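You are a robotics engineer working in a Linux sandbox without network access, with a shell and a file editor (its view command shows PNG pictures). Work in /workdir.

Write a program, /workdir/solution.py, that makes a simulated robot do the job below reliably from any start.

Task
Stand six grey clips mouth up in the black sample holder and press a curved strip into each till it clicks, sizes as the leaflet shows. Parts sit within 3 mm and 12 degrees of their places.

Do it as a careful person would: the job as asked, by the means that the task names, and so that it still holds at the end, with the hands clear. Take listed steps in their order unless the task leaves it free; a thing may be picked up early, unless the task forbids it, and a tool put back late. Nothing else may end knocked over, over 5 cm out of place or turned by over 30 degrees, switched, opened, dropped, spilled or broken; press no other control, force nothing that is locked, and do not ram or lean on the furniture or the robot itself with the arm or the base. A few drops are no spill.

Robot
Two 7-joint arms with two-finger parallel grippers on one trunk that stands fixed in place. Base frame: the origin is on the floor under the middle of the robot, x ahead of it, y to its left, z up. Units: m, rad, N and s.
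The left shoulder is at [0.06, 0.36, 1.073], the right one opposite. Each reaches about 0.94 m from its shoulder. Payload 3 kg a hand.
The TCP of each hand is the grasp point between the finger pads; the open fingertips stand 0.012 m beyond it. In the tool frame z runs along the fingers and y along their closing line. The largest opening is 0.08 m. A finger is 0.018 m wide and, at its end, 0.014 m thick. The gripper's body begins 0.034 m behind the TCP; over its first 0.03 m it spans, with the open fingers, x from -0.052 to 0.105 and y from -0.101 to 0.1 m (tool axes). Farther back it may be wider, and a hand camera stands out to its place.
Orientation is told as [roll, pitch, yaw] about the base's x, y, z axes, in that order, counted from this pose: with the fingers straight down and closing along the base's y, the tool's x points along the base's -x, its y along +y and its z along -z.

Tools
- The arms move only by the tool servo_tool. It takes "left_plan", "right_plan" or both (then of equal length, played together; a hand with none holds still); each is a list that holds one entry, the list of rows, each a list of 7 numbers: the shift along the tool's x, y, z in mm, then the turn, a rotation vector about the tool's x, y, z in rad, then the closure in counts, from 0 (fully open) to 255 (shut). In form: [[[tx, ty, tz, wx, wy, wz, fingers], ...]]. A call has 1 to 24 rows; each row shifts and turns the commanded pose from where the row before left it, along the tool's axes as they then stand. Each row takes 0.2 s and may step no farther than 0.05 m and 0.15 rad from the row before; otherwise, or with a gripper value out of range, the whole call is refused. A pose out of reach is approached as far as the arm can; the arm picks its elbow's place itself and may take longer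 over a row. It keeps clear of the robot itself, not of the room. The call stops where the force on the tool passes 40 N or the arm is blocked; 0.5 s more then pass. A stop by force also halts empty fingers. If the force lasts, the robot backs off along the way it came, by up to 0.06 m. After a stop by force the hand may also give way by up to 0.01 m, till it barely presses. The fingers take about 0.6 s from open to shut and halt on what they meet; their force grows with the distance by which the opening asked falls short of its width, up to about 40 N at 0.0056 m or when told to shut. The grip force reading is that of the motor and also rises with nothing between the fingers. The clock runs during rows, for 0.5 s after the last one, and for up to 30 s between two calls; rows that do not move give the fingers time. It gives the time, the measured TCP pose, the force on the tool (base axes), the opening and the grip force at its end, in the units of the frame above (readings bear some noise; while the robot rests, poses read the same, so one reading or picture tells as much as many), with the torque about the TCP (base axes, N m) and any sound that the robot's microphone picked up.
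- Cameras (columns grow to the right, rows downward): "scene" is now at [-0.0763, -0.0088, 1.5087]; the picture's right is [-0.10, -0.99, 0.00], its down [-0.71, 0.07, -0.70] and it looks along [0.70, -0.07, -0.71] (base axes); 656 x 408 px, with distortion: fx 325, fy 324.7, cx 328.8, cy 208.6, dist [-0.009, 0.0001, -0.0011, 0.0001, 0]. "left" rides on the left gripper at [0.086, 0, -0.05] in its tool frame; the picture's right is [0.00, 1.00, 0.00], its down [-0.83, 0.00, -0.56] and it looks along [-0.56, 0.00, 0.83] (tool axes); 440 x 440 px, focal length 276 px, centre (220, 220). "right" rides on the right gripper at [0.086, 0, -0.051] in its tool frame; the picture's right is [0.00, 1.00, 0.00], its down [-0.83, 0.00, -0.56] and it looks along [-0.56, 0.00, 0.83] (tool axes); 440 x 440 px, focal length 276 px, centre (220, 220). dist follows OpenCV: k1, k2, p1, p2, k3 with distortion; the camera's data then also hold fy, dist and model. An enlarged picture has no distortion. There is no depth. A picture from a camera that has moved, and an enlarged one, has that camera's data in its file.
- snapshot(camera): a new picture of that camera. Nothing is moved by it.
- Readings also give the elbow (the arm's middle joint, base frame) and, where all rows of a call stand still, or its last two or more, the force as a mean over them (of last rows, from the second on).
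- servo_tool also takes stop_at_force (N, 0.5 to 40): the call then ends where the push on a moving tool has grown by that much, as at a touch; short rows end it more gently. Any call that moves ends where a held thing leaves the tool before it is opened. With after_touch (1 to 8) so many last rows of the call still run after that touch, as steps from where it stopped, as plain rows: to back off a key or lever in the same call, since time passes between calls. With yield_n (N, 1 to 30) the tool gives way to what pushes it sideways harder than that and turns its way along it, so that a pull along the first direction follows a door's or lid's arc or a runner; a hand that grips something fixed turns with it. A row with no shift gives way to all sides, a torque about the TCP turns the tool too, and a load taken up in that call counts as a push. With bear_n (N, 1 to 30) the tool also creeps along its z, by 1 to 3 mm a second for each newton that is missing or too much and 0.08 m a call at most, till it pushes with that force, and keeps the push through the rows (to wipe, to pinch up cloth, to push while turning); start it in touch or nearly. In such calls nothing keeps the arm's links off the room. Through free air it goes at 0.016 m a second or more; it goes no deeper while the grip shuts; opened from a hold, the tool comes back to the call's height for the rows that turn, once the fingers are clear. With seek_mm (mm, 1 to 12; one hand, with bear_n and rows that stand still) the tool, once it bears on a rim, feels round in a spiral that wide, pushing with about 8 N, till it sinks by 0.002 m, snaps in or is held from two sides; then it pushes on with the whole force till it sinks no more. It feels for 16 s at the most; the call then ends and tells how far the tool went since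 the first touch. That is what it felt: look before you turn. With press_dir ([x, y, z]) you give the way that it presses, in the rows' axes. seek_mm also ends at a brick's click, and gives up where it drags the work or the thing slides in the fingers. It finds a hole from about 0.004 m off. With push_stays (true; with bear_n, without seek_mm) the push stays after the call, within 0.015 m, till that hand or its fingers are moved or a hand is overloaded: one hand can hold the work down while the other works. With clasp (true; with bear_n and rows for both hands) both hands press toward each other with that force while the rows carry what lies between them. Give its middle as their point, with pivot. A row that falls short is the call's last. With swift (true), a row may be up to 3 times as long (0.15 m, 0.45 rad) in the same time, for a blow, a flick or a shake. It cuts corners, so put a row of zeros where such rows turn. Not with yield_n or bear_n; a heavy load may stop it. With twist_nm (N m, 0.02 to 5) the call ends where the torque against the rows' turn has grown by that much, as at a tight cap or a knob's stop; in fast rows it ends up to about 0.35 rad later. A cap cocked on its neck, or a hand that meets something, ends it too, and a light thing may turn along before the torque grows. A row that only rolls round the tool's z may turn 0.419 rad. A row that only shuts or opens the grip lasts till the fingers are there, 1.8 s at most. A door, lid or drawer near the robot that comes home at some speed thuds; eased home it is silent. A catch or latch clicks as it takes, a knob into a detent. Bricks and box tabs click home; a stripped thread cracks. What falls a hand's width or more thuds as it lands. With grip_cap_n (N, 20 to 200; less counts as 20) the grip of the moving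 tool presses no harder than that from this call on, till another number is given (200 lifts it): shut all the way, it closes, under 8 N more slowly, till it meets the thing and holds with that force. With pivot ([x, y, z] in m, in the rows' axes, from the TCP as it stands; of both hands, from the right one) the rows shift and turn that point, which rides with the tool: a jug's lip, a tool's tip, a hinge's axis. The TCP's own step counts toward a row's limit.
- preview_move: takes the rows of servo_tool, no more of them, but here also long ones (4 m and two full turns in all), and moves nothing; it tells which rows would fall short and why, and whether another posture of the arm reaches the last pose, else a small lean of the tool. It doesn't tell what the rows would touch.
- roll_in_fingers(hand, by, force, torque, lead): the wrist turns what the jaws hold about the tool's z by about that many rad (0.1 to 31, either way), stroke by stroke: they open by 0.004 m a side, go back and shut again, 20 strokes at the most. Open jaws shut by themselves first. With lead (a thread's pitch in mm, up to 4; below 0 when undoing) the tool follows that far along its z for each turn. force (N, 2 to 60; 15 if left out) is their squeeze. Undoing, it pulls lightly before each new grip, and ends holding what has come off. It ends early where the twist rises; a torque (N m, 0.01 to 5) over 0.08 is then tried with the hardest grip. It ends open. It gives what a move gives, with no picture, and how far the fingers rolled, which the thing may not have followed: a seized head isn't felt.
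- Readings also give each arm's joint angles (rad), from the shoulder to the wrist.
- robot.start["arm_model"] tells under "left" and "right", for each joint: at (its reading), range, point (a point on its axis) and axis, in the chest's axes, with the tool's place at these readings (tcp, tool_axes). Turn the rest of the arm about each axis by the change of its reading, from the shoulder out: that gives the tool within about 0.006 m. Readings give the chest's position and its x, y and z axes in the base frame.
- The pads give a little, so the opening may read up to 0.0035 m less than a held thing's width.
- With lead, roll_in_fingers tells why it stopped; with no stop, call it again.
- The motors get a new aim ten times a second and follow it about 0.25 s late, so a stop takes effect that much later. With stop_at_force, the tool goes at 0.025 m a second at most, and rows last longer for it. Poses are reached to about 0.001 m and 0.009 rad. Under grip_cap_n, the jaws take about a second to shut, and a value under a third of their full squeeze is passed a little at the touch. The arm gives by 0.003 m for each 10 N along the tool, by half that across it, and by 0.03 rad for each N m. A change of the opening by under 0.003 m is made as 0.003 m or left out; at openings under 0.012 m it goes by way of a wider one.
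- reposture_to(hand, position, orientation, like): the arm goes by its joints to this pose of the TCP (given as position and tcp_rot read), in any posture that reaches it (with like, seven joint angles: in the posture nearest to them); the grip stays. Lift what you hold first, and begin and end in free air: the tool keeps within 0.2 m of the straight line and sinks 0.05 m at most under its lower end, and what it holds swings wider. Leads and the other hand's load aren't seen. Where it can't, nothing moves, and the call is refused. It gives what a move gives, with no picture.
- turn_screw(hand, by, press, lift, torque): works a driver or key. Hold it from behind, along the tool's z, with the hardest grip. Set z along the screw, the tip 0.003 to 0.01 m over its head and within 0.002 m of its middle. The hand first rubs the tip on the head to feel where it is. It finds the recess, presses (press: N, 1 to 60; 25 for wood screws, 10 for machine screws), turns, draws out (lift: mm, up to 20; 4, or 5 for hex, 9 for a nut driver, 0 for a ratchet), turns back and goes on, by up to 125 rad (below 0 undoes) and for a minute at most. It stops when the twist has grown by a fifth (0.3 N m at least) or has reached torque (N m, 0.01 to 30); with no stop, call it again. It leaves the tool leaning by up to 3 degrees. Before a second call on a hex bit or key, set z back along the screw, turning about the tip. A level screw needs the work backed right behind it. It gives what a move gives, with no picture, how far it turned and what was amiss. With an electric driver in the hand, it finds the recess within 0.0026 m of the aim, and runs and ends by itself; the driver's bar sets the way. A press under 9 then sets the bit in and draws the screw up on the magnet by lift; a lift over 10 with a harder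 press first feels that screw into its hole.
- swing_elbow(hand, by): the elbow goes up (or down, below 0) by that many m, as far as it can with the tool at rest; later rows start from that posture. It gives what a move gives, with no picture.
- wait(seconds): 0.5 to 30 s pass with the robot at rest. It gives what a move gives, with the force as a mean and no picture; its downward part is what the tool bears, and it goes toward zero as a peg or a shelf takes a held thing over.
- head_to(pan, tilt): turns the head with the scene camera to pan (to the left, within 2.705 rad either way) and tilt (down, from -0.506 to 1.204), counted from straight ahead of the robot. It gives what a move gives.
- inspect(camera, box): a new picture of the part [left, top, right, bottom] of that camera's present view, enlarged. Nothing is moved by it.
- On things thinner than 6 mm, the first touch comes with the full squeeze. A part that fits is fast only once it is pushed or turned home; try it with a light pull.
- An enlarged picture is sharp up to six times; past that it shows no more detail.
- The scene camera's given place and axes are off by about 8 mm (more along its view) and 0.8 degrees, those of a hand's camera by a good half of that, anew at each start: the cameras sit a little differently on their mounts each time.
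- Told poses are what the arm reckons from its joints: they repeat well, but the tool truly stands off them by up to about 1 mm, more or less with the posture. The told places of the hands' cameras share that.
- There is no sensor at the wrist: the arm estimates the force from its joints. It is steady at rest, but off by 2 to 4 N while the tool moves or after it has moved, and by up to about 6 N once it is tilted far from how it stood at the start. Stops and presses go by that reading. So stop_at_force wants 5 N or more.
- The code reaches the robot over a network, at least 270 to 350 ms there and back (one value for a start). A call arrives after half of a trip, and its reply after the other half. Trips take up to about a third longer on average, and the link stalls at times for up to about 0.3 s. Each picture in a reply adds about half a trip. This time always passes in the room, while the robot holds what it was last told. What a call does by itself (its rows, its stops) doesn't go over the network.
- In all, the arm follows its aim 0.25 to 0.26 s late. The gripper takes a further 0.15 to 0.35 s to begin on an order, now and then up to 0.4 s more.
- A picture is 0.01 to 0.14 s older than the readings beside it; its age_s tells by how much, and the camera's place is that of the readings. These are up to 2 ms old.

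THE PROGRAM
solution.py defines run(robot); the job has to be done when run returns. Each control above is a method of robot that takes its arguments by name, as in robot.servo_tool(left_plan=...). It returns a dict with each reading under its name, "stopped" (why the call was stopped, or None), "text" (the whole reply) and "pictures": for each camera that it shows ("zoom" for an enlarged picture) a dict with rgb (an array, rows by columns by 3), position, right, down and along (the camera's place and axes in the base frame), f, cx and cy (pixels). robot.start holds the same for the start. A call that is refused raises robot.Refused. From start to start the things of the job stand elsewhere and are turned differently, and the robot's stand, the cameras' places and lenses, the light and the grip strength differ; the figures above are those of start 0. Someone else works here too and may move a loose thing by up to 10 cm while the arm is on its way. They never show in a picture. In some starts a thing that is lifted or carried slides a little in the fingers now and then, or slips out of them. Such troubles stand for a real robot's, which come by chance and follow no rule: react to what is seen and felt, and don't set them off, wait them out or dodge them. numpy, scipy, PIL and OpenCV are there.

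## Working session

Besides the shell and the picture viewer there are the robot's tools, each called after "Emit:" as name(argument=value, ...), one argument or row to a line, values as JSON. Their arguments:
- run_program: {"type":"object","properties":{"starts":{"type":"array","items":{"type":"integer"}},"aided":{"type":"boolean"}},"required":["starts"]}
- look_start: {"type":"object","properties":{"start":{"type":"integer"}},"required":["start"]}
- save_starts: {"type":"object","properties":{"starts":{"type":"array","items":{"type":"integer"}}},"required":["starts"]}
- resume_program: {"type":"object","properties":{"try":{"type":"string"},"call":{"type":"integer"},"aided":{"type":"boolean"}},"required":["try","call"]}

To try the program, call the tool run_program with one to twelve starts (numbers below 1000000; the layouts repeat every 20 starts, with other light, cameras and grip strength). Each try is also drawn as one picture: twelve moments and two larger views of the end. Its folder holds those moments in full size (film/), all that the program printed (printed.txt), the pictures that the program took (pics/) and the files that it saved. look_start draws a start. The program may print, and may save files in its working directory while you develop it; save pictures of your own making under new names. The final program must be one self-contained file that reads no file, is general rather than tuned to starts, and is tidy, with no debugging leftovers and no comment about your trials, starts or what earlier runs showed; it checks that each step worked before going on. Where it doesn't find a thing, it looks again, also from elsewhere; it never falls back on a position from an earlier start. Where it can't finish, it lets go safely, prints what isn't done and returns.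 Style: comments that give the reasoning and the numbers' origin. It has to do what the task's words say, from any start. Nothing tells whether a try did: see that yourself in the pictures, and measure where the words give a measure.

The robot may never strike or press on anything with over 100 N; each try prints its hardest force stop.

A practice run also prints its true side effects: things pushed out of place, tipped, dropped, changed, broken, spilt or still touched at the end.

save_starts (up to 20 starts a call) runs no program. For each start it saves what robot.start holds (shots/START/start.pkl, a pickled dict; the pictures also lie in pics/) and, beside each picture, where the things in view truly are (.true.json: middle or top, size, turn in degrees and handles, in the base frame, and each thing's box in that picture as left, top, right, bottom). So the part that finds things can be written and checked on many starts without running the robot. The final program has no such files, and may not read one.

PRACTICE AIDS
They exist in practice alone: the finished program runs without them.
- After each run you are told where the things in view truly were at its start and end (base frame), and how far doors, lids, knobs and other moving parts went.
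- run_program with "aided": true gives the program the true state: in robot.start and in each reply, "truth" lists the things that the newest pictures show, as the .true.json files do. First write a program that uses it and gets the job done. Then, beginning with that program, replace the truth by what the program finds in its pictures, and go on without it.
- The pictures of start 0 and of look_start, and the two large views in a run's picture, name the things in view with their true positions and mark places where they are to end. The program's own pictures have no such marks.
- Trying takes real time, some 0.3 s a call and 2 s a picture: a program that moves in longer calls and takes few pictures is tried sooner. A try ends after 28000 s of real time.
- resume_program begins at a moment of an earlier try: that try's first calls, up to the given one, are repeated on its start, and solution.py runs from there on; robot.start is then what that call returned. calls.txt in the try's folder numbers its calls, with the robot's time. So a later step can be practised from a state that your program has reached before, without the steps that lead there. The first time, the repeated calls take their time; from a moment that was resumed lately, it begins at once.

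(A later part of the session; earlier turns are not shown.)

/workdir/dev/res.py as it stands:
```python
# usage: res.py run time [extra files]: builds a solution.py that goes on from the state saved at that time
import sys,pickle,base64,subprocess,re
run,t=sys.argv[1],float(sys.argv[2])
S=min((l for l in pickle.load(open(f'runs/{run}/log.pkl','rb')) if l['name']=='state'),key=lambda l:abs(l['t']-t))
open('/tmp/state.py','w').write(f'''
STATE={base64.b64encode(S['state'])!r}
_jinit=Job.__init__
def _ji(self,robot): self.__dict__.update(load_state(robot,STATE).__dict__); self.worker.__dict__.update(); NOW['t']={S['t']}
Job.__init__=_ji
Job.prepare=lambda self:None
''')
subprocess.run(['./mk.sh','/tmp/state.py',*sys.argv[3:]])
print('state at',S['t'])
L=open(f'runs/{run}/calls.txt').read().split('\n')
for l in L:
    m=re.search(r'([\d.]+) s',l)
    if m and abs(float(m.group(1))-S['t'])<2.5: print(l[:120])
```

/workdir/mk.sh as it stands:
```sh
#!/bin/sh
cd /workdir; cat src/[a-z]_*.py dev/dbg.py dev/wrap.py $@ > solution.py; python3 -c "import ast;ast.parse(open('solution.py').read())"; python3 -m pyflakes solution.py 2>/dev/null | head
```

```bash
cd /workdir && grep -v "STOP\|examine\|tries\|pick ->\|feel_foot\|/22.0" runs/023_start1/out.txt | cut -c1-420
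```

```text
  14.0 find_bench -> [ 609.56 -100.64  747.93] yaw 0.20 lim [-157.16 -370.07  136.87  189.79] mount [-3.44 -2.85 -4.42  0.17 -0.1  -0.42] (1.1s)
  14.0 == STEP clip 0
  23.6 read_rack -> [('l', -9), ('s', -45), ('m', -81), ('l', -117), ('s', -152), ('m', -186)] (4.2s)
  33.3 grey_patches -> 11 (0.3s)
  97.1 next_move -> clip at [680.43  45.44 746.88] up=[-0.  0.  1.] yaw=-153: w=14.4 pick [679.87  46.53 761.1  -62.89 -24.     0.  ] to GOAL (0.1s)
 110.4 align -> [ 0.09 -0.57 -0.31] (0.0s)
 112.3 lower -> 16.2/16.3 F=[ 1.2 -1.1 -0.4] (0.0s)
 125.3 hover moved by [ 1.16  3.74  0.03  0.93 -0.08 -0.03] free fit [ 0.02 -0.48  0.16] q 0.86 F [-0.6 -1.6  0.1] w 13.3
 128.2 align -> [ 0.25 -0.29  0.33] (0.0s)
 130.0 lower -> 2.5/13.8 F=[ 0.8 -3.8  0.8] foot [0.35 0.09 4.97] (0.0s)
 138.4 SEEK  foot [ 0.6  -0.68  0.  ] F [-0.8  0.6 -0.5] stance [ 1.39 -2.76 -5.    0.36 -0.57  0.13] |  ['stopped', 'text', 'time', 'the right tool went since the first touch', 'chest position', 'chest axes', 'head pan, tilt', 'stopped in row 2 (right hand)', 'pictures']
 143.2 seen_fitted -> clip 0 q=0.94 [ 0.33  0.31 -0.13  0.38 -0.27  0.09] (0.1s)
 143.2 == STEP clip 1
 143.2 next_move -> clip at [ 548.63 -112.39  746.88] up=[-0.  0.  1.] yaw=-151: w=4.4 pick [ 553.88 -109.49  757.38   28.98   -0.     -0.  ] to [ 548.86 -230.93  757.38    0.2     0.      0.  ] (0.5s)
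 150.6 align -> [ 0.08 -0.24 -0.43] (0.0s)
 152.8 lower -> 15.5/16.4 F=[ 0.1 -2.2 -0.1] (0.0s)
 161.1 lower -> 12.1/20.0 F=[-0.4 -2.2 -0.3] foot [-66.9  -40.51  -8.32] (0.0s)
 165.4 == STEP clip 1
 165.4 next_move -> clip at [ 681.75 -133.44  746.88] up=[0. 0. 1.] yaw=25: w=4.4 pick [ 679.94 -134.28  760.38   24.84   -0.      0.  ] to [ 667.5  -128.52  760.38  -89.8     0.      0.  ] (0.7s)
 172.0 align -> [ 0.53 -0.12  0.39] (0.0s)
 173.7 lower -> 15.0/15.6 F=[-0.1 -0.8 -0.5] (0.0s)
 184.5 lower -> 11.8/20.0 F=[-0.4 -3.5  0.3] foot [ 58.57 -11.94  -8.18] (0.0s)
 188.4 == STEP clip 1
 188.4 next_move -> clip at [ 667.51 -130.52  746.88] up=[0. 0. 1.] yaw=-90: w=14.4 pick [ 667.51 -130.52  760.18    0.2     0.      0.  ] to GOAL (0.0s)
 195.9 align -> [0.   0.48 0.38] (0.0s)
 197.6 lower -> 15.9/15.6 F=[ 0.9 -3.9  1.2] (0.0s)
 209.2 hover moved by [ 1.15 -0.37  0.    0.23  0.2   0.16] free fit [-0.03  0.89 -0.74] q 0.88 F [-1.3 -0.2  1.1] w 13.3
 211.0 align -> [-0.14  0.25 -0.12] (0.0s)
 212.6 lower -> 2.6/13.8 F=[-0.7 -0.7  0.7] foot [-0.4  -0.45  5.32] (0.0s)
 215.3 SEEK  foot [-0.57 -0.61  0.12] F [-0.3 -1.6  1.6] stance [-0.63 -0.58 -5.2  -0.15 -0.2  -0.09] |  ['stopped', 'text', 'time', 'the right tool went since the first touch', 'chest position', 'chest axes', 'head pan, tilt', 'stopped in row 2 (right hand)', 'pictures']
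 219.6 seen_fitted -> clip 1 q=0.91 [ 0.1   0.45 -0.3  -0.51 -0.26 -0.39] (0.1s)
 219.6 == STEP clip 2
 219.6 next_move -> clip at [ 542.86 -230.95  746.88] up=[0. 0. 1.] yaw=-180: w=14.4 pick [ 542.86 -230.95  760.18  -89.8     0.      0.  ] to GOAL (0.0s)
 227.2 align -> [-0.33  0.08 -0.02] (0.0s)
 229.0 lower -> 16.1/16.0 F=[-0.5  0.   0.2] (0.0s)
 242.4 hover moved by [0.84 2.76 0.06 0.29 0.44 0.  ] free fit [ 0.   -0.04  0.03] q 0.86 F [-0.8 -0.7 -0.1] w 13.3
 246.3 align -> [-0.19  0.55  0.53] (0.0s)
 248.6 lower -> 7.4/13.8 F=[-1.8 -0.5 -0.9] foot [ 0.53 -0.05 -0.12] (0.0s)
 252.4 seen_fitted -> clip 2 q=0.88 [ 0.07  0.48 -0.14 -0.03 -0.2  -0.09] (0.1s)
 252.4 == STEP clip 3
 252.4 next_move -> clip at [ 667.26 -252.98  746.88] up=[0. 0. 1.] yaw=-56: w=14.4 pick [ 667.26 -252.98  760.18   33.68   -0.     -0.  ] to GOAL (0.0s)
 258.8 align -> [ 0.1  -0.58 -0.12] (0.0s)
 260.6 lower -> 16.1/16.1 F=[-1.7 -1.5  0.4] (0.0s)
 272.6 hover moved by [ 1.05  0.63  0.01  0.21 -0.08  0.11] free fit [-0.02  0.66 -0.54] q 0.87 F [ 0.1 -1.5  0.1] w 13.3
 274.4 align -> [ 0.39 -0.29  0.09] (0.0s)
 275.9 lower -> 2.8/13.8 F=[-1.2 -1.  -1.5] foot [-0.29  0.29  4.91] (0.0s)
 282.9 SEEK  foot [-0.58 -0.21  0.11] F [-1.6 -0.5 -1. ] stance [-0.68 -0.29 -4.8   0.6  -0.27  0.21] |  ['stopped', 'text', 'time', 'the right tool went since the first touch', 'chest position', 'chest axes', 'head pan, tilt', 'stopped in row 2 (right hand)', 'pictures']
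 287.2 seen_fitted -> clip 3 q=0.84 [ 0.39  0.43 -0.12 -0.2  -0.23  0.46] (0.1s)
 287.2 == STEP clip 4
 287.2 next_move -> clip at [ 480.98 -199.96  746.88] up=[-0. -0.  1.] yaw=144: w=14.4 pick [ 480.98 -199.96  760.18  233.58    0.      0.  ] to GOAL (0.0s)
 300.7 align -> [-0.24 -0.14 -0.22] (0.0s)
 302.6 lower -> 16.0/16.2 F=[-0.2 -0.2 -0.8] (0.0s)
 320.6 hover moved by [ 0.92  2.48 -0.    0.11 -0.37  0.06] free fit [-0.02  0.57 -0.45] q 0.91 F [-0.7 -2.7  0. ] w 13.3
 323.4 align -> [ 0.04 -0.32 -0.12] (0.0s)
 325.6 lower -> 7.8/13.8 F=[ 0.8 -1.5 -0.5] foot [0.16 0.42 0.12] (0.0s)
 329.8 seen_fitted -> clip 4 q=0.88 [-0.19  0.41 -0.17 -0.34 -0.31 -0.24] (0.0s)
 329.8 == STEP clip 5
 329.8 next_move -> clip at [ 607.74 -307.41  746.88] up=[-0. -0.  1.] yaw=47: w=14.4 pick [ 607.74 -307.41  760.18  137.25    0.      0.  ] to GOAL (0.0s)
 341.1 align -> [ 0.19  0.19 -0.22] (0.0s)
 342.9 lower -> 16.3/16.2 F=[-1.  -2.5 -0.2] (0.0s)
 357.8 hover moved by [ 0.81  3.   -0.01  0.26 -0.15 -0.33] free fit [-0.03  0.63 -0.5 ] q 0.84 F [-1.5 -2.4 -1.7] w 13.3
 360.6 align -> [-0.49  0.16 -0.3 ] (0.0s)
 362.1 lower -> 3.0/13.8 F=[-0.9 -3.1 -0.1] foot [ 0.38 -0.46  5.1 ] (0.0s)
 364.9 SEEK  foot [-0.48 -0.12  0.03] F [-1.1 -2.1 -0.6] stance [ 0.38 -0.08 -5.1  -0.42 -0.42 -0.04] |  ['stopped', 'text', 'time', 'the right tool went since the first touch', 'chest position', 'chest axes', 'head pan, tilt', 'stopped in row 2 (right hand)', 'pictures']
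 369.2 seen_fitted -> clip 5 q=0.88 [ 0.41  0.34 -0.16  0.2  -0.28 -0.34] (0.1s)
 369.2 == STEP short strip 0
 369.2 next_move -> short strip at [711.46 -45.08 762.48] up=[-0.06  0.01  1.  ] yaw=1: w=7.4 pick [707.83 -45.21 774.48   0.85  -4.5    0.36] to GOAL (0.0s)
 375.9 align -> [-0.31  0.44 -0.23] (0.0s)
 378.1 lower -> 20.6/20.0 F=[-1.7 -0.8 -1.5] (0.0s)
 390.2 hover moved by [ 0.95 -0.75  0.05  0.96 -0.56 -0.07] free fit [-0.36 -0.01  0.26] q 0.92 F [ 0.2 -2.   0.2] w 6.7
 392.0 align -> [ 0.16  0.27 -0.12] (0.0s)
 394.1 lower -> 5.9/18.0 F=[ 0.6 -2.1  0.4] foot [ 1.44 -0.12  9.8 ] (0.0s)
 399.0 SEEK  foot [-1.14 -0.54  2.98] F [-0.3 -1.3  1.2] stance [-1.7  -0.41 -6.8  -0.27 -0.47  0.28] |  ['stopped', 'text', 'time', 'the right tool went since the first touch', 'chest position', 'chest axes', 'head pan, tilt', 'stopped in row 2 (right hand)', 'pictures']
 408.4 HEARD snap
 408.4 press_home -> True F=[-5.7 -5.8 24.1] foot z 1.0 (0.0s)
 412.6 seen_fitted -> short strip 0 q=0.99 [ 1.21 -0.3   0.37  0.1   3.23  0.3 ] (0.1s)
 412.6 == STEP short strip 1
 412.6 next_move -> short strip at [ 710.11 -152.25  762.68] up=[-0.03 -0.01  1.  ] yaw=0: w=7.4 pick [ 707.06 -152.13  775.35    0.22    1.67   -0.6 ] to GOAL (0.0s)
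 418.5 align -> [-0.38 -0.04 -0.08] (0.0s)
 420.4 lower -> 19.8/19.4 F=[-1.6 -2.3  0. ] (0.0s)
 432.5 hover moved by [-1.35 -0.86  0.03  0.35 -1.26  0.28] free fit [ 0.55  0.02 -0.54] q 0.89 F [ 0.2 -1.3  1.2] w 6.7
 434.3 align -> [-0.38 -0.03 -0.01] (0.0s)
 436.0 lower -> 1.9/18.0 F=[ 0.5 -0.5 -0.9] foot [ 1.98  0.79 13.52] (0.0s)
 454.0 SEEK  foot [ 1.2  -2.4   4.92] F [-1.   3.1  7.5] stance [ 0.4  -2.25 -8.6   1.92 -0.06  0.06] |  ['stopped', 'text', 'time', 'the right tool went since the first touch', 'chest position', 'chest axes', 'head pan, tilt', 'pictures']
 471.0 SEEK  foot [ 0.73 -3.7   4.97] F [ 1.6 -0.2 -0.1] stance [-0.9  -0.9   0.1   2.98 -0.69 -0.4 ] |  ['stopped', 'text', 'time', 'the right tool went since the first touch', 'chest position', 'chest axes', 'head pan, tilt', 'stopped in row 2 (right hand)', 'pictures']
 481.9 hover moved by [ 1.23 -0.57  0.11 -1.21 -2.84 -0.4 ] free fit [ 0.66  0.04 -0.71] q 0.88 F [-0.4 -1.5 -1.3] w 6.7
 483.6 align -> [0.   0.08 0.34] (0.0s)
 485.7 lower -> 5.4/18.0 F=[-0.7 -0.7  0.1] foot [1.51 0.19 9.68] (0.0s)
 493.2 SEEK  foot [-3.29 -0.78  3.26] F [-0.9 -1.3  1.2] stance [-4.05 -1.64 -6.4   0.44 -0.09  1.43] |  ['stopped', 'text', 'time', 'the right tool went since the first touch', 'chest position', 'chest axes', 'head pan, tilt', 'stopped in row 2 (right hand)', 'pictures']
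 501.4 HEARD snap
 501.4 press_home -> True F=[-5.3 -3.8 19.7] foot z 1.1 (0.0s)
 505.4 seen_fitted -> short strip 1 q=0.99 [-0.83 -0.38  1.01 -0.09 -0.02  0.3 ] (0.1s)
 505.4 == STEP medium strip 2
 505.4 next_move -> medium strip at [715.09 -81.37 765.94] up=[-0.08 -0.01  1.  ] yaw=-0: w=7.4 pick [708.09 -81.3  774.48  -0.08  -3.44  -0.4 ] to GOAL (0.0s)
 511.1 align -> [-0.68 -0.13 -0.36] (0.0s)
 513.4 lower -> 26.1/25.9 F=[ 0.1 -2.6 -1.7] (0.0s)
 525.2 hover moved by [-0.76 -0.98  0.    0.39  1.03  0.15] free fit [-0.18 -0.01  0.13] q 0.95 F [-0.6 -0.8 -1.1] w 6.7
 526.8 align -> [-0.43 -0.07 -0.3 ] (0.0s)
 528.5 lower -> 2.0/18.0 F=[ 0.2 -0.7 -1.5] foot [ 1.08  0.36 13.86] (0.0s)
 538.0 SEEK  foot [ 1.6  -4.53  5.13] F [-0.5 -1.6 -1.5] stance [ 0.71 -4.62 -8.7   0.49 -0.58  0.27] |  ['stopped', 'text', 'time', 'the right tool went since the first touch', 'chest position', 'chest axes', 'head pan, tilt', 'stopped in row 2 (right hand)', 'pictures']
 556.0 SEEK  foot [ 1.79 -4.44  5.11] F [1.6 4.1 6.4] stance [ 0.   -0.1   0.   -0.95 -0.4   0.28] |  ['stopped', 'text', 'time', 'the right tool went since the first touch', 'chest position', 'chest axes', 'head pan, tilt', 'pictures']
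 567.8 hover moved by [ 0.13  0.13  0.06 -0.75  0.92 -0.05] free fit [-0.59 -0.02  0.41] q 0.93 F [-0.7 -1.9 -2.3] w 7.0
 571.5 align -> [ 0.31 -0.27  0.14] (0.0s)
 574.1 lower -> 12.4/18.0 F=[-1.3 -1.7  1. ] foot [-1.09  0.68  3.  ] (0.0s)
 577.9 HEARD snap
 577.9 press_home -> True F=[-0.9 -4.7 10.3] foot z 1.5 (0.0s)
 581.9 seen_fitted -> medium strip 2 q=0.98 [-0.32  0.35 -1.38 -0.09  4.18 -0.02] (0.1s)
 581.9 == STEP medium strip 3
 581.9 next_move -> medium strip at [ 713.   -186.72  766.18] up=[-0.06  0.01  1.  ] yaw=1: w=7.4 pick [ 705.76 -186.95  774.5     0.98    3.3     0.73] to GOAL (0.0s)
 588.7 align -> [ 0.48  0.35 -0.3 ] (0.0s)
 591.1 lower -> 27.0/26.4 F=[ 0.6 -2.8 -2.6] (0.0s)
 603.2 hover moved by [ 0.52 -1.06  0.01  0.02 -1.32  0.17] free fit [-0.09 -0.    0.09] q 0.82 F [-0.8 -0.2 -0.6] w 6.7
 607.0 align -> [-0.1  -0.37 -0.48] (0.0s)
 608.8 lower -> 2.0/18.0 F=[-0.2  0.  -1.9] foot [ 0.68 -0.07 14.04] (0.0s)
 613.1 SEEK  foot [-0.15 -0.94  2.85] F [ 1.2 -1.6  0.4] stance [  0.33  -0.79 -11.2   -0.32   0.08   0.36] |  ['stopped', 'text', 'time', 'the right tool went since the first touch', 'chest position', 'chest axes', 'head pan, tilt', 'stopped in row 2 (right hand)', 'pictures']
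 618.9 HEARD snap
 618.9 press_home -> True F=[-4.1 -2.  13.8] foot z 1.1 (0.0s)
 622.6 seen_fitted -> medium strip 3 q=0.99 [ 1.19 -0.39 -1.44  0.    2.47  0.22] (0.0s)
 622.6 == STEP long strip 4
 622.6 next_move -> long strip at [ 723.1  -117.81  769.92] up=[-0.06 -0.01  1.  ] yaw=-0: w=7.4 pick [ 708.43 -117.79  773.74   -0.01    3.5    -0.33] to GOAL (0.0s)
 628.2 align -> [ 0.43 -0.47  0.18] (0.0s)
 630.8 lower -> 33.0/32.6 F=[-1.1 -0.8 -0.2] (0.0s)
 642.8 hover moved by [-0.15 -1.2   0.06 -0.34  4.17 -0.3 ] free fit [ 0.1   0.   -0.08] q 0.89 F [-0.6 -3.  -1.5] w 6.7
 644.7 align -> [-0.09 -0.38  0.09] (0.0s)
 646.2 lower -> 1.6/18.0 F=[-0.4 -1.4  0.1] foot [ 0.7   0.74 13.82] (0.0s)
 652.4 SEEK  foot [3.1  0.72 6.24] F [ 0.9 -1.6 -0.1] stance [ 2.48  0.74 -7.6   0.01  0.1  -0.56] |  ['stopped', 'text', 'time', 'the right tool went since the first touch', 'chest position', 'chest axes', 'head pan, tilt', 'stopped in row 2 (right hand)', 'pictures']
 662.7 SEEK  foot [ 2.37 -0.86  5.74] F [-0.5 -1.4 -0.1] stance [-0.5  -1.5  -0.5  -0.35  0.46 -0.17] |  ['stopped', 'text', 'time', 'the right tool went since the first touch', 'chest position', 'chest axes', 'head pan, tilt', 'stopped in row 2 (right hand)', 'pictures']
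 673.1 hover moved by [-0.97 -0.26  0.09  0.11  8.    0.16] free fit [-0.64 -0.02  0.38] q 0.91 F [-1.  -2.4  0.3] w 6.7
 682.6 hover moved by [-0.33  0.28  0.06 -0.12 -5.7   0.18] free fit [-0.32 -0.01  0.23] q 0.87 F [-1.3 -2.3 -0.9] w 6.7
 691.4 hover moved by [-0.73 -0.2   0.1  -0.05  9.45  0.19] free fit [-0.28 -0.01  0.14] q 0.9 F [-0.6 -1.9  0.5] w 6.7
 696.6 align -> [ 0.1  -0.59  0.09] (0.0s)
 698.2 lower -> 1.7/18.0 F=[-1.4 -1.7  0.2] foot [ 0.62  0.94 13.71] (0.0s)
 703.2 HEARD snap
 703.2 SEEK  foot [-2.08 -0.75  2.02] F [-0.2 -1.3  1.6] stance [ -1.2   -1.37 -11.7   -0.13  -0.19   0.62] |  ['stopped', 'text', 'time', 'the right tool went since the first touch', 'chest position', 'chest axes', 'head pan, tilt', 'heard', 'stopped in row 2 (right hand)', 'pictures']
 703.2 press_home -> True F=[-0.2 -1.3  1.6] foot z 2.0 (0.0s)
 707.8 seen_fitted -> long strip 4 q=1.0 [ 0.21 -0.03 -1.01 -0.02  4.87  0.84] (0.1s)
 707.8 == STEP long strip 5
 707.8 next_move -> long strip at [721.74  -9.64 770.18] up=[-0.05  0.    1.  ] yaw=0: w=7.4 pick [707.01  -9.71 773.79   0.26   2.68   0.  ] to GOAL (0.0s)
 714.8 align -> [-0.49 -0.2   0.13] (0.0s)
 717.4 lower -> 33.8/33.0 F=[-1.5 -1.8  0.3] (0.0s)
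 730.2 hover moved by [ 0.64 -1.2   0.05 -0.25  4.1   0.05] free fit [-0.66 -0.02  0.53] q 1.0 F [-0.2 -1.   1.1] w 7.2
 732.9 align -> [ 0.    0.08 -0.19] (0.0s)
 734.9 lower -> 5.7/18.0 F=[-2.2 -1.8 -0.5] foot [ 1.48 -0.43 10.04] (0.0s)
 745.9 SEEK  foot [ 1.74 -1.12  4.82] F [-1.2 -1.5 -0.4] stance [ 1.91 -0.9  -5.2  -1.22 -1.01  0.27] |  ['stopped', 'text', 'time', 'the right tool went since the first touch', 'chest position', 'chest axes', 'head pan, tilt', 'stopped in row 2 (right hand)', 'pictures']
 757.8 press_home -> False F=[-7.1 -5.  31.5] foot z 3.5 (0.0s)
 769.1 hover moved by [-3.6   0.11  0.11  0.25 11.54  0.12] free fit [-0.64 -0.02  0.33] q 0.96 F [-0.6 -2.1 -1.2] w 7.2
 778.1 hover moved by [ 1.25 -0.06  0.05 -0.02 -4.56  0.05] free fit [-1.74 -0.05  1.08] q 0.78 F [-2.1 -2.5  0. ] w 7.2
 778.1 SETBACK the clip is no longer in its socket q 0.27
 786.3 lower -> 12.5/20.0 F=[-0.4 -2.4 -1.3] foot [-96.07 -65.45  -7.85] (0.0s)
 791.9 == STEP long strip 5
 800.7 read_rack -> [('s', -10), ('m', -82), ('l', -154), ('s', -46), ('m', -118)] (2.7s)
 809.0 grey_patches -> 5 (0.2s)
 820.1 next_move -> long strip at [ 544.31 -255.49  743.45] up=[-0.77  0.    0.64] yaw=1: w=7.4 pick [ 536.91 -255.61  757.88    0.92   42.      0.  ] to GOAL (0.0s)
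 829.8 align -> [-0.19 -0.53 -0.12] (0.0s)
 831.7 lower -> 16.3/16.1 F=[ 0.2 -0.1  0.5] (0.0s)
 843.4 hover moved by [-0.66 -1.31  0.07 -0.91 -1.38  0.1 ] free fit [ 0.08  0.   -0.06] q 0.89 F [-2.6  0.6 -0.6] w 6.7
 843.4 SETBACK the clip is no longer in its socket q 0.3
 850.9 lower -> 10.7/20.0 F=[-1.7 -1.1  2.5] foot [-96.71 -65.    -5.61] (0.0s)
 856.8 == STEP long strip 5
 864.6 read_rack -> [('s', -10), ('m', -82), ('l', -154), ('s', -46), ('m', -118)] (3.5s)
 873.5 grey_patches -> 5 (0.3s)
 884.5 next_move -> long strip at [ 544.64 -255.18  743.45] up=[-0.77  0.    0.64] yaw=1: w=7.4 pick [ 537.23 -255.29  757.88    0.81   42.      0.  ] to GOAL (0.0s)
 896.1 align -> [-0.27  0.53 -0.22] (0.0s)
 898.0 lower -> 16.5/16.2 F=[ 1.8 -1.   0.9] (0.0s)
 909.7 hover moved by [-0.08 -1.68  0.09 -1.12 -2.09 -0.21] free fit [ 0.04  0.   -0.03] q 0.89 F [-1.9 -1.  -0.9] w 6.7
 909.7 SETBACK the clip is no longer in its socket q 0.28
 917.2 lower -> 10.4/20.0 F=[ 0.  -0.3 -0.8] foot [-71.83 -89.03  -5.27] (0.0s)
 922.7 == STEP long strip 5
 930.8 read_rack -> [('s', -10), ('m', -82), ('l', -154), ('s', -46), ('m', -118)] (2.6s)
 938.7 grey_patches -> 7 (0.2s)
 949.6 next_move -> long strip at [ 569.96 -280.27  743.45] up=[-0.77  0.    0.64] yaw=-0: w=7.4 pick [ 562.55 -280.26  757.88   -0.09   42.      0.  ] to GOAL (0.0s)
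 960.9 align -> [ 0.43  0.29 -0.42] (0.0s)
 963.0 lower -> 16.4/16.4 F=[-0.8 -0.3 -0.4] (0.0s)
 974.7 hover moved by [-1.81 -1.04 -0.    0.16  0.82  0.27] free fit [ 0.63  0.02 -0.45] q 0.86 F [-0.3 -2.1  0.2] w 6.7
 974.7 SETBACK the clip is no longer in its socket q 0.28
 974.7 ABORT setbacks
 974.7 END
```

```bash
cd /workdir && python3 dev/show.py 'runs/023_start1' 4 t388:400 t430:495 t524:560 t642:665 t728:780
```

```text
17
```

View /workdir/pics/m.png

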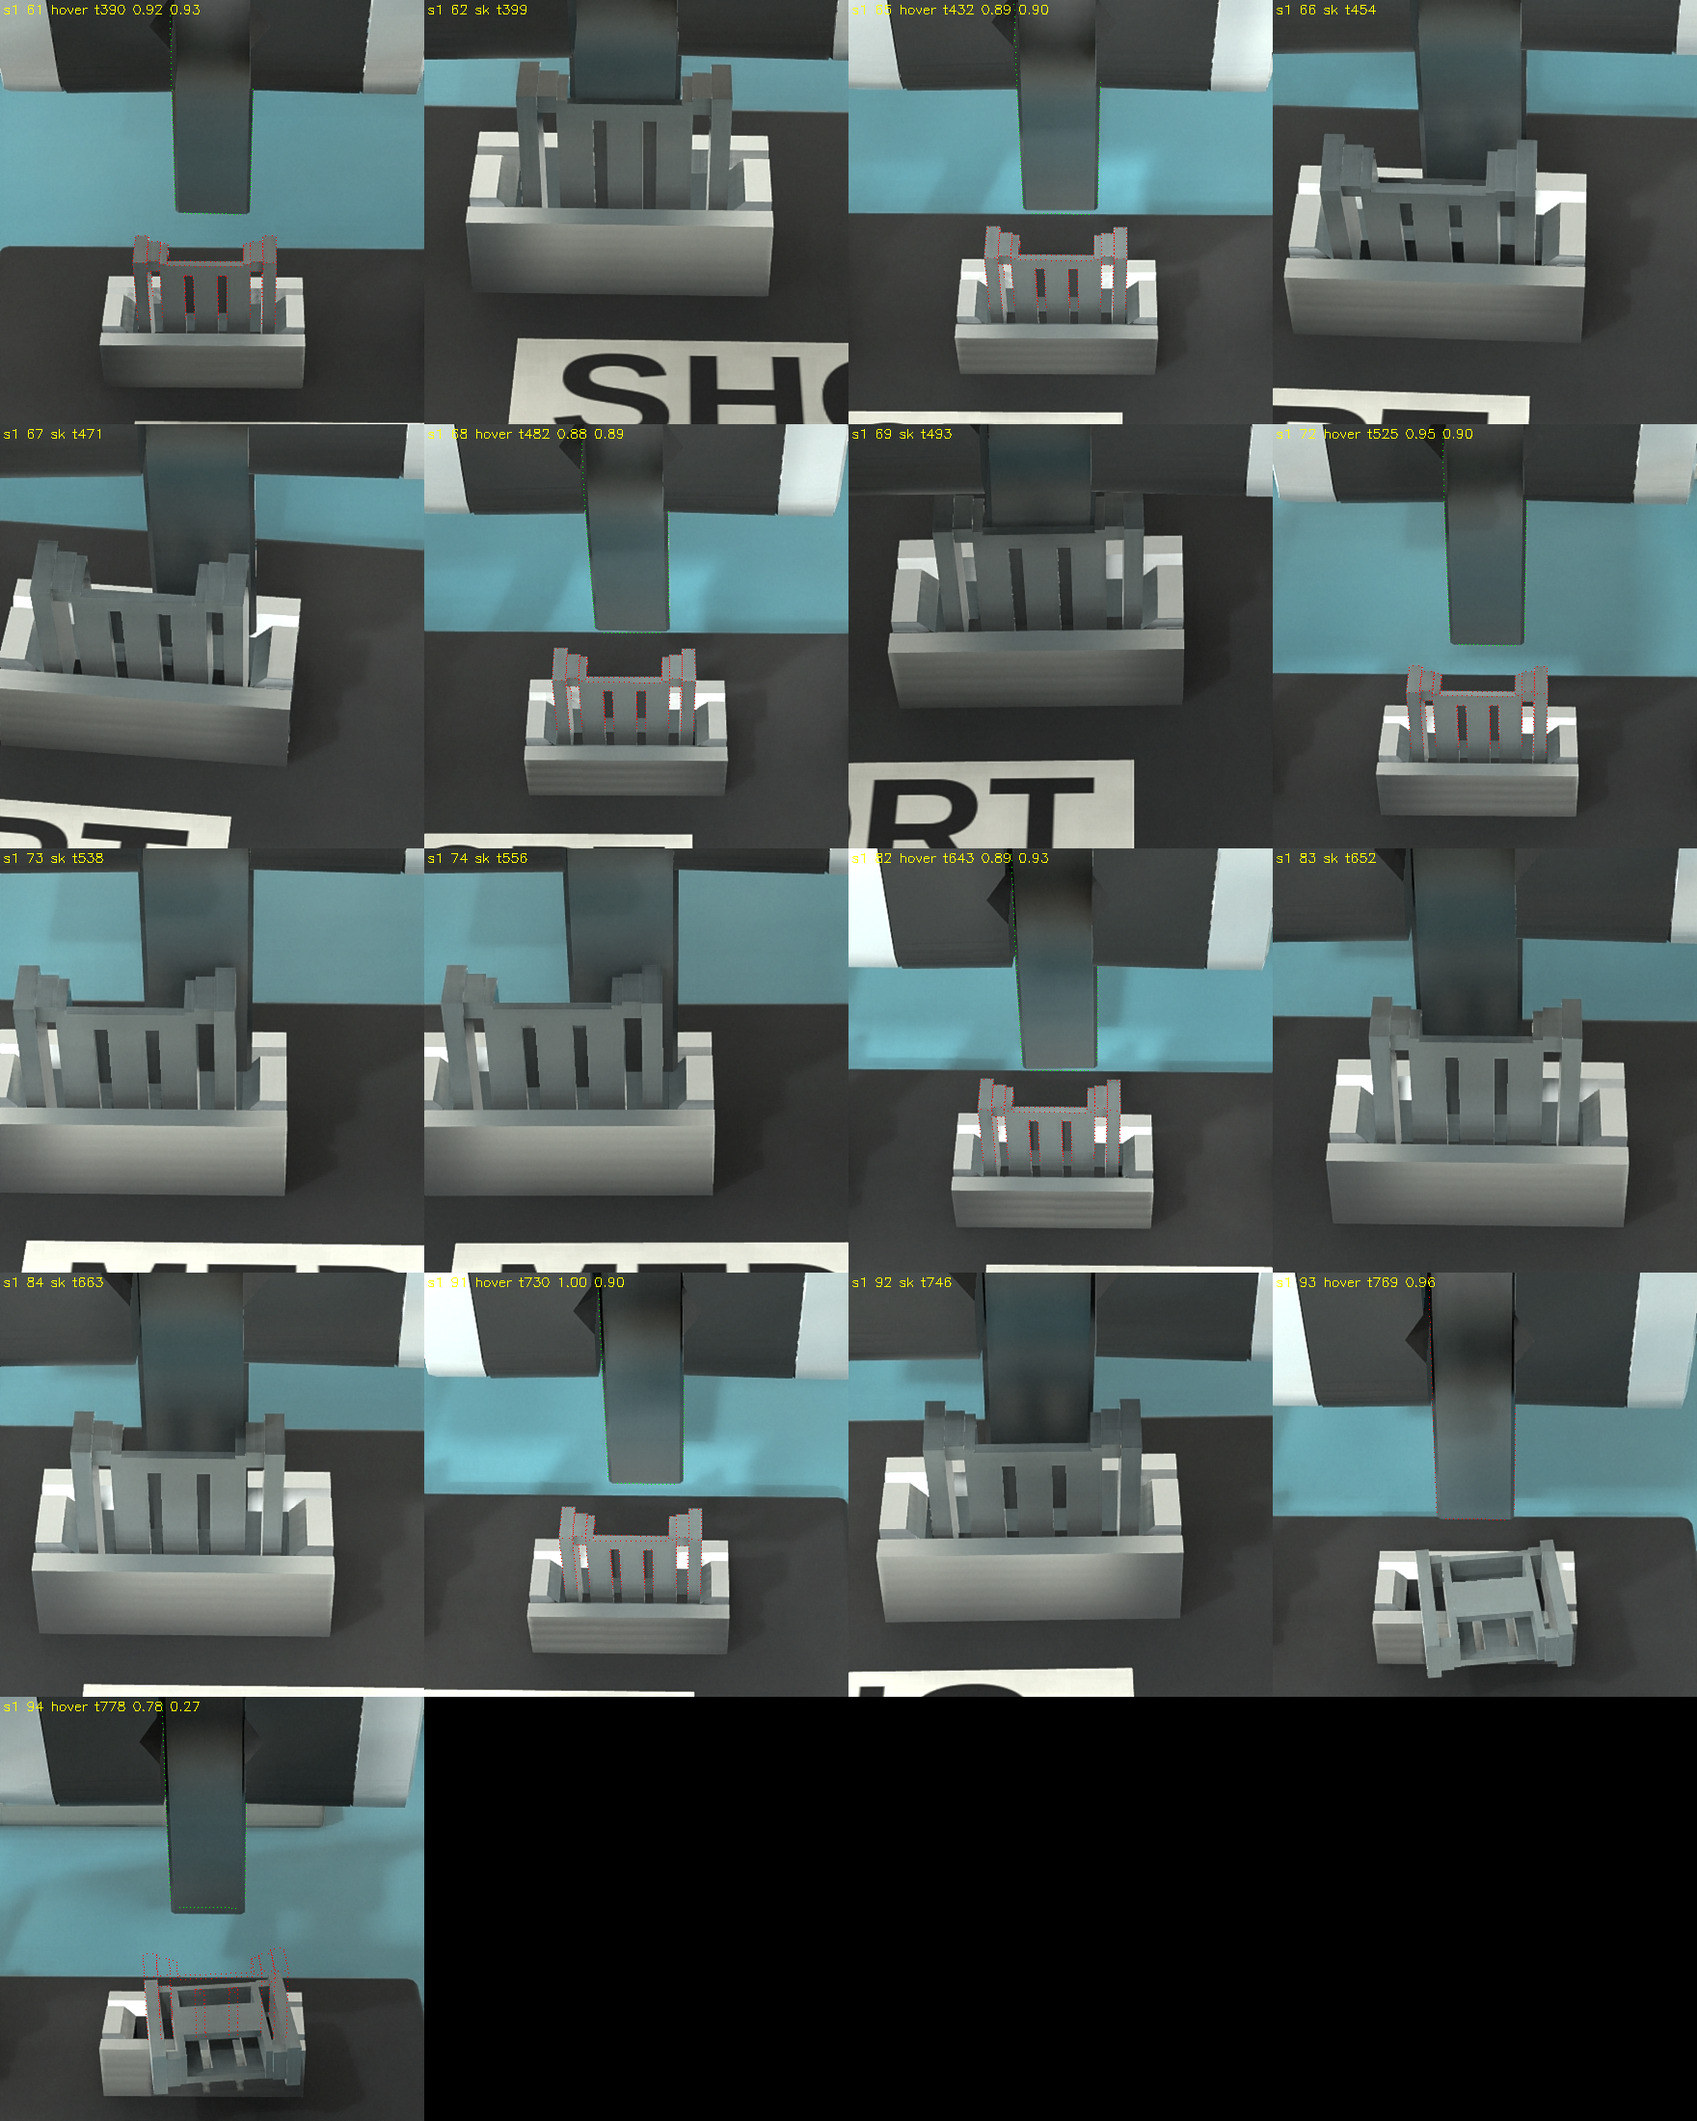

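View /workdir/runs/023_start1/film.png

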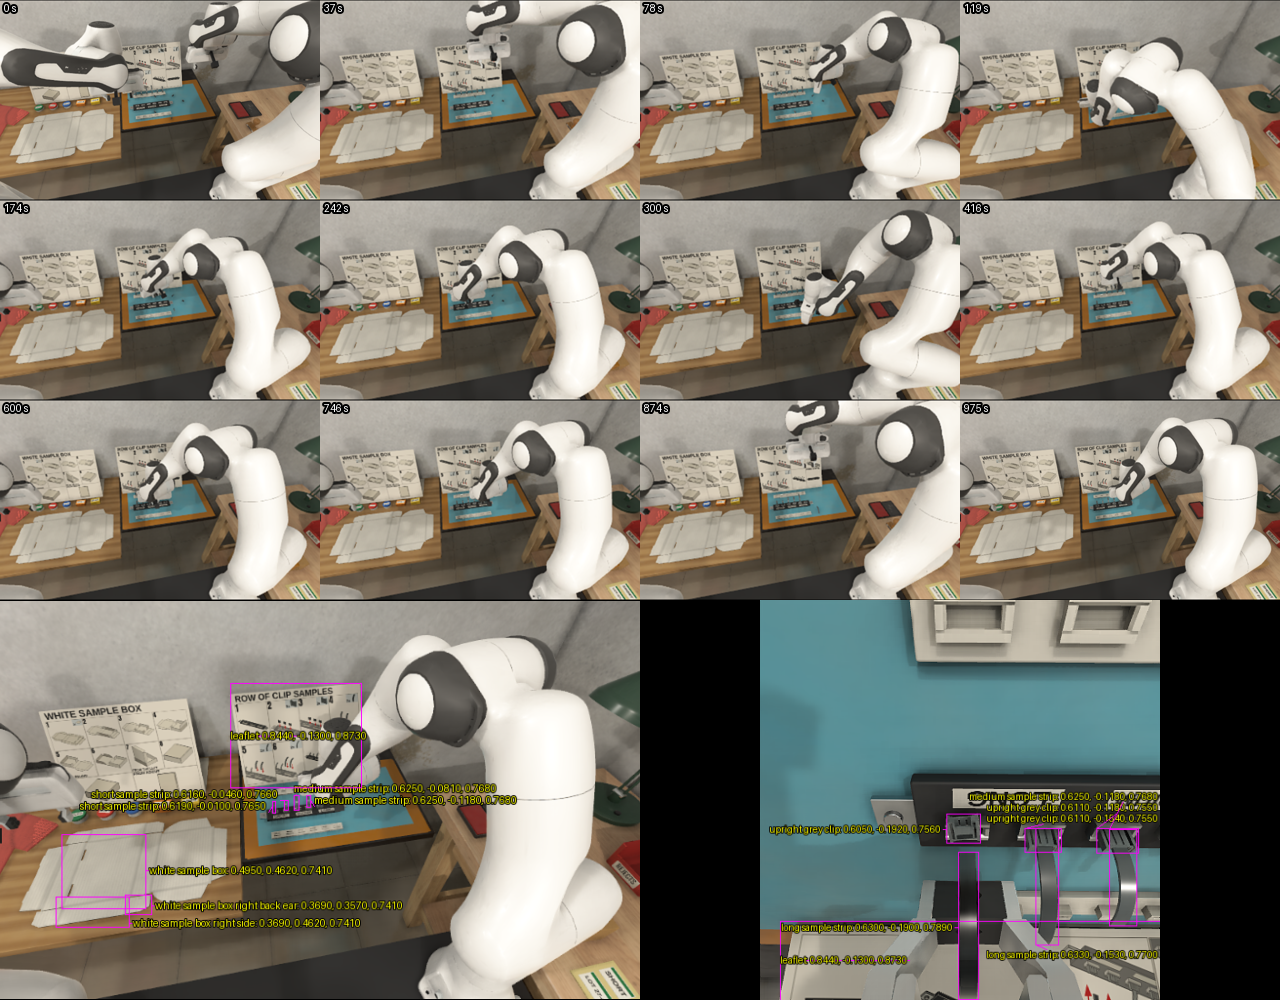

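```bash
cd /workdir && python3 dev/res.py 023_start1 369.2; grep -n "36[89]\.\|370\." runs/023_start1/calls.txt
```

```text
state at 369.2
253 367.9 s servo_tool
254 369.2 s servo_tool
255 369.7 s inspect
256 370.2 s preview_move
257 370.6 s preview_move
254:254 369.2 s servo_tool
255:255 369.7 s inspect
256:256 370.2 s preview_move
257:257 370.6 s preview_move
```

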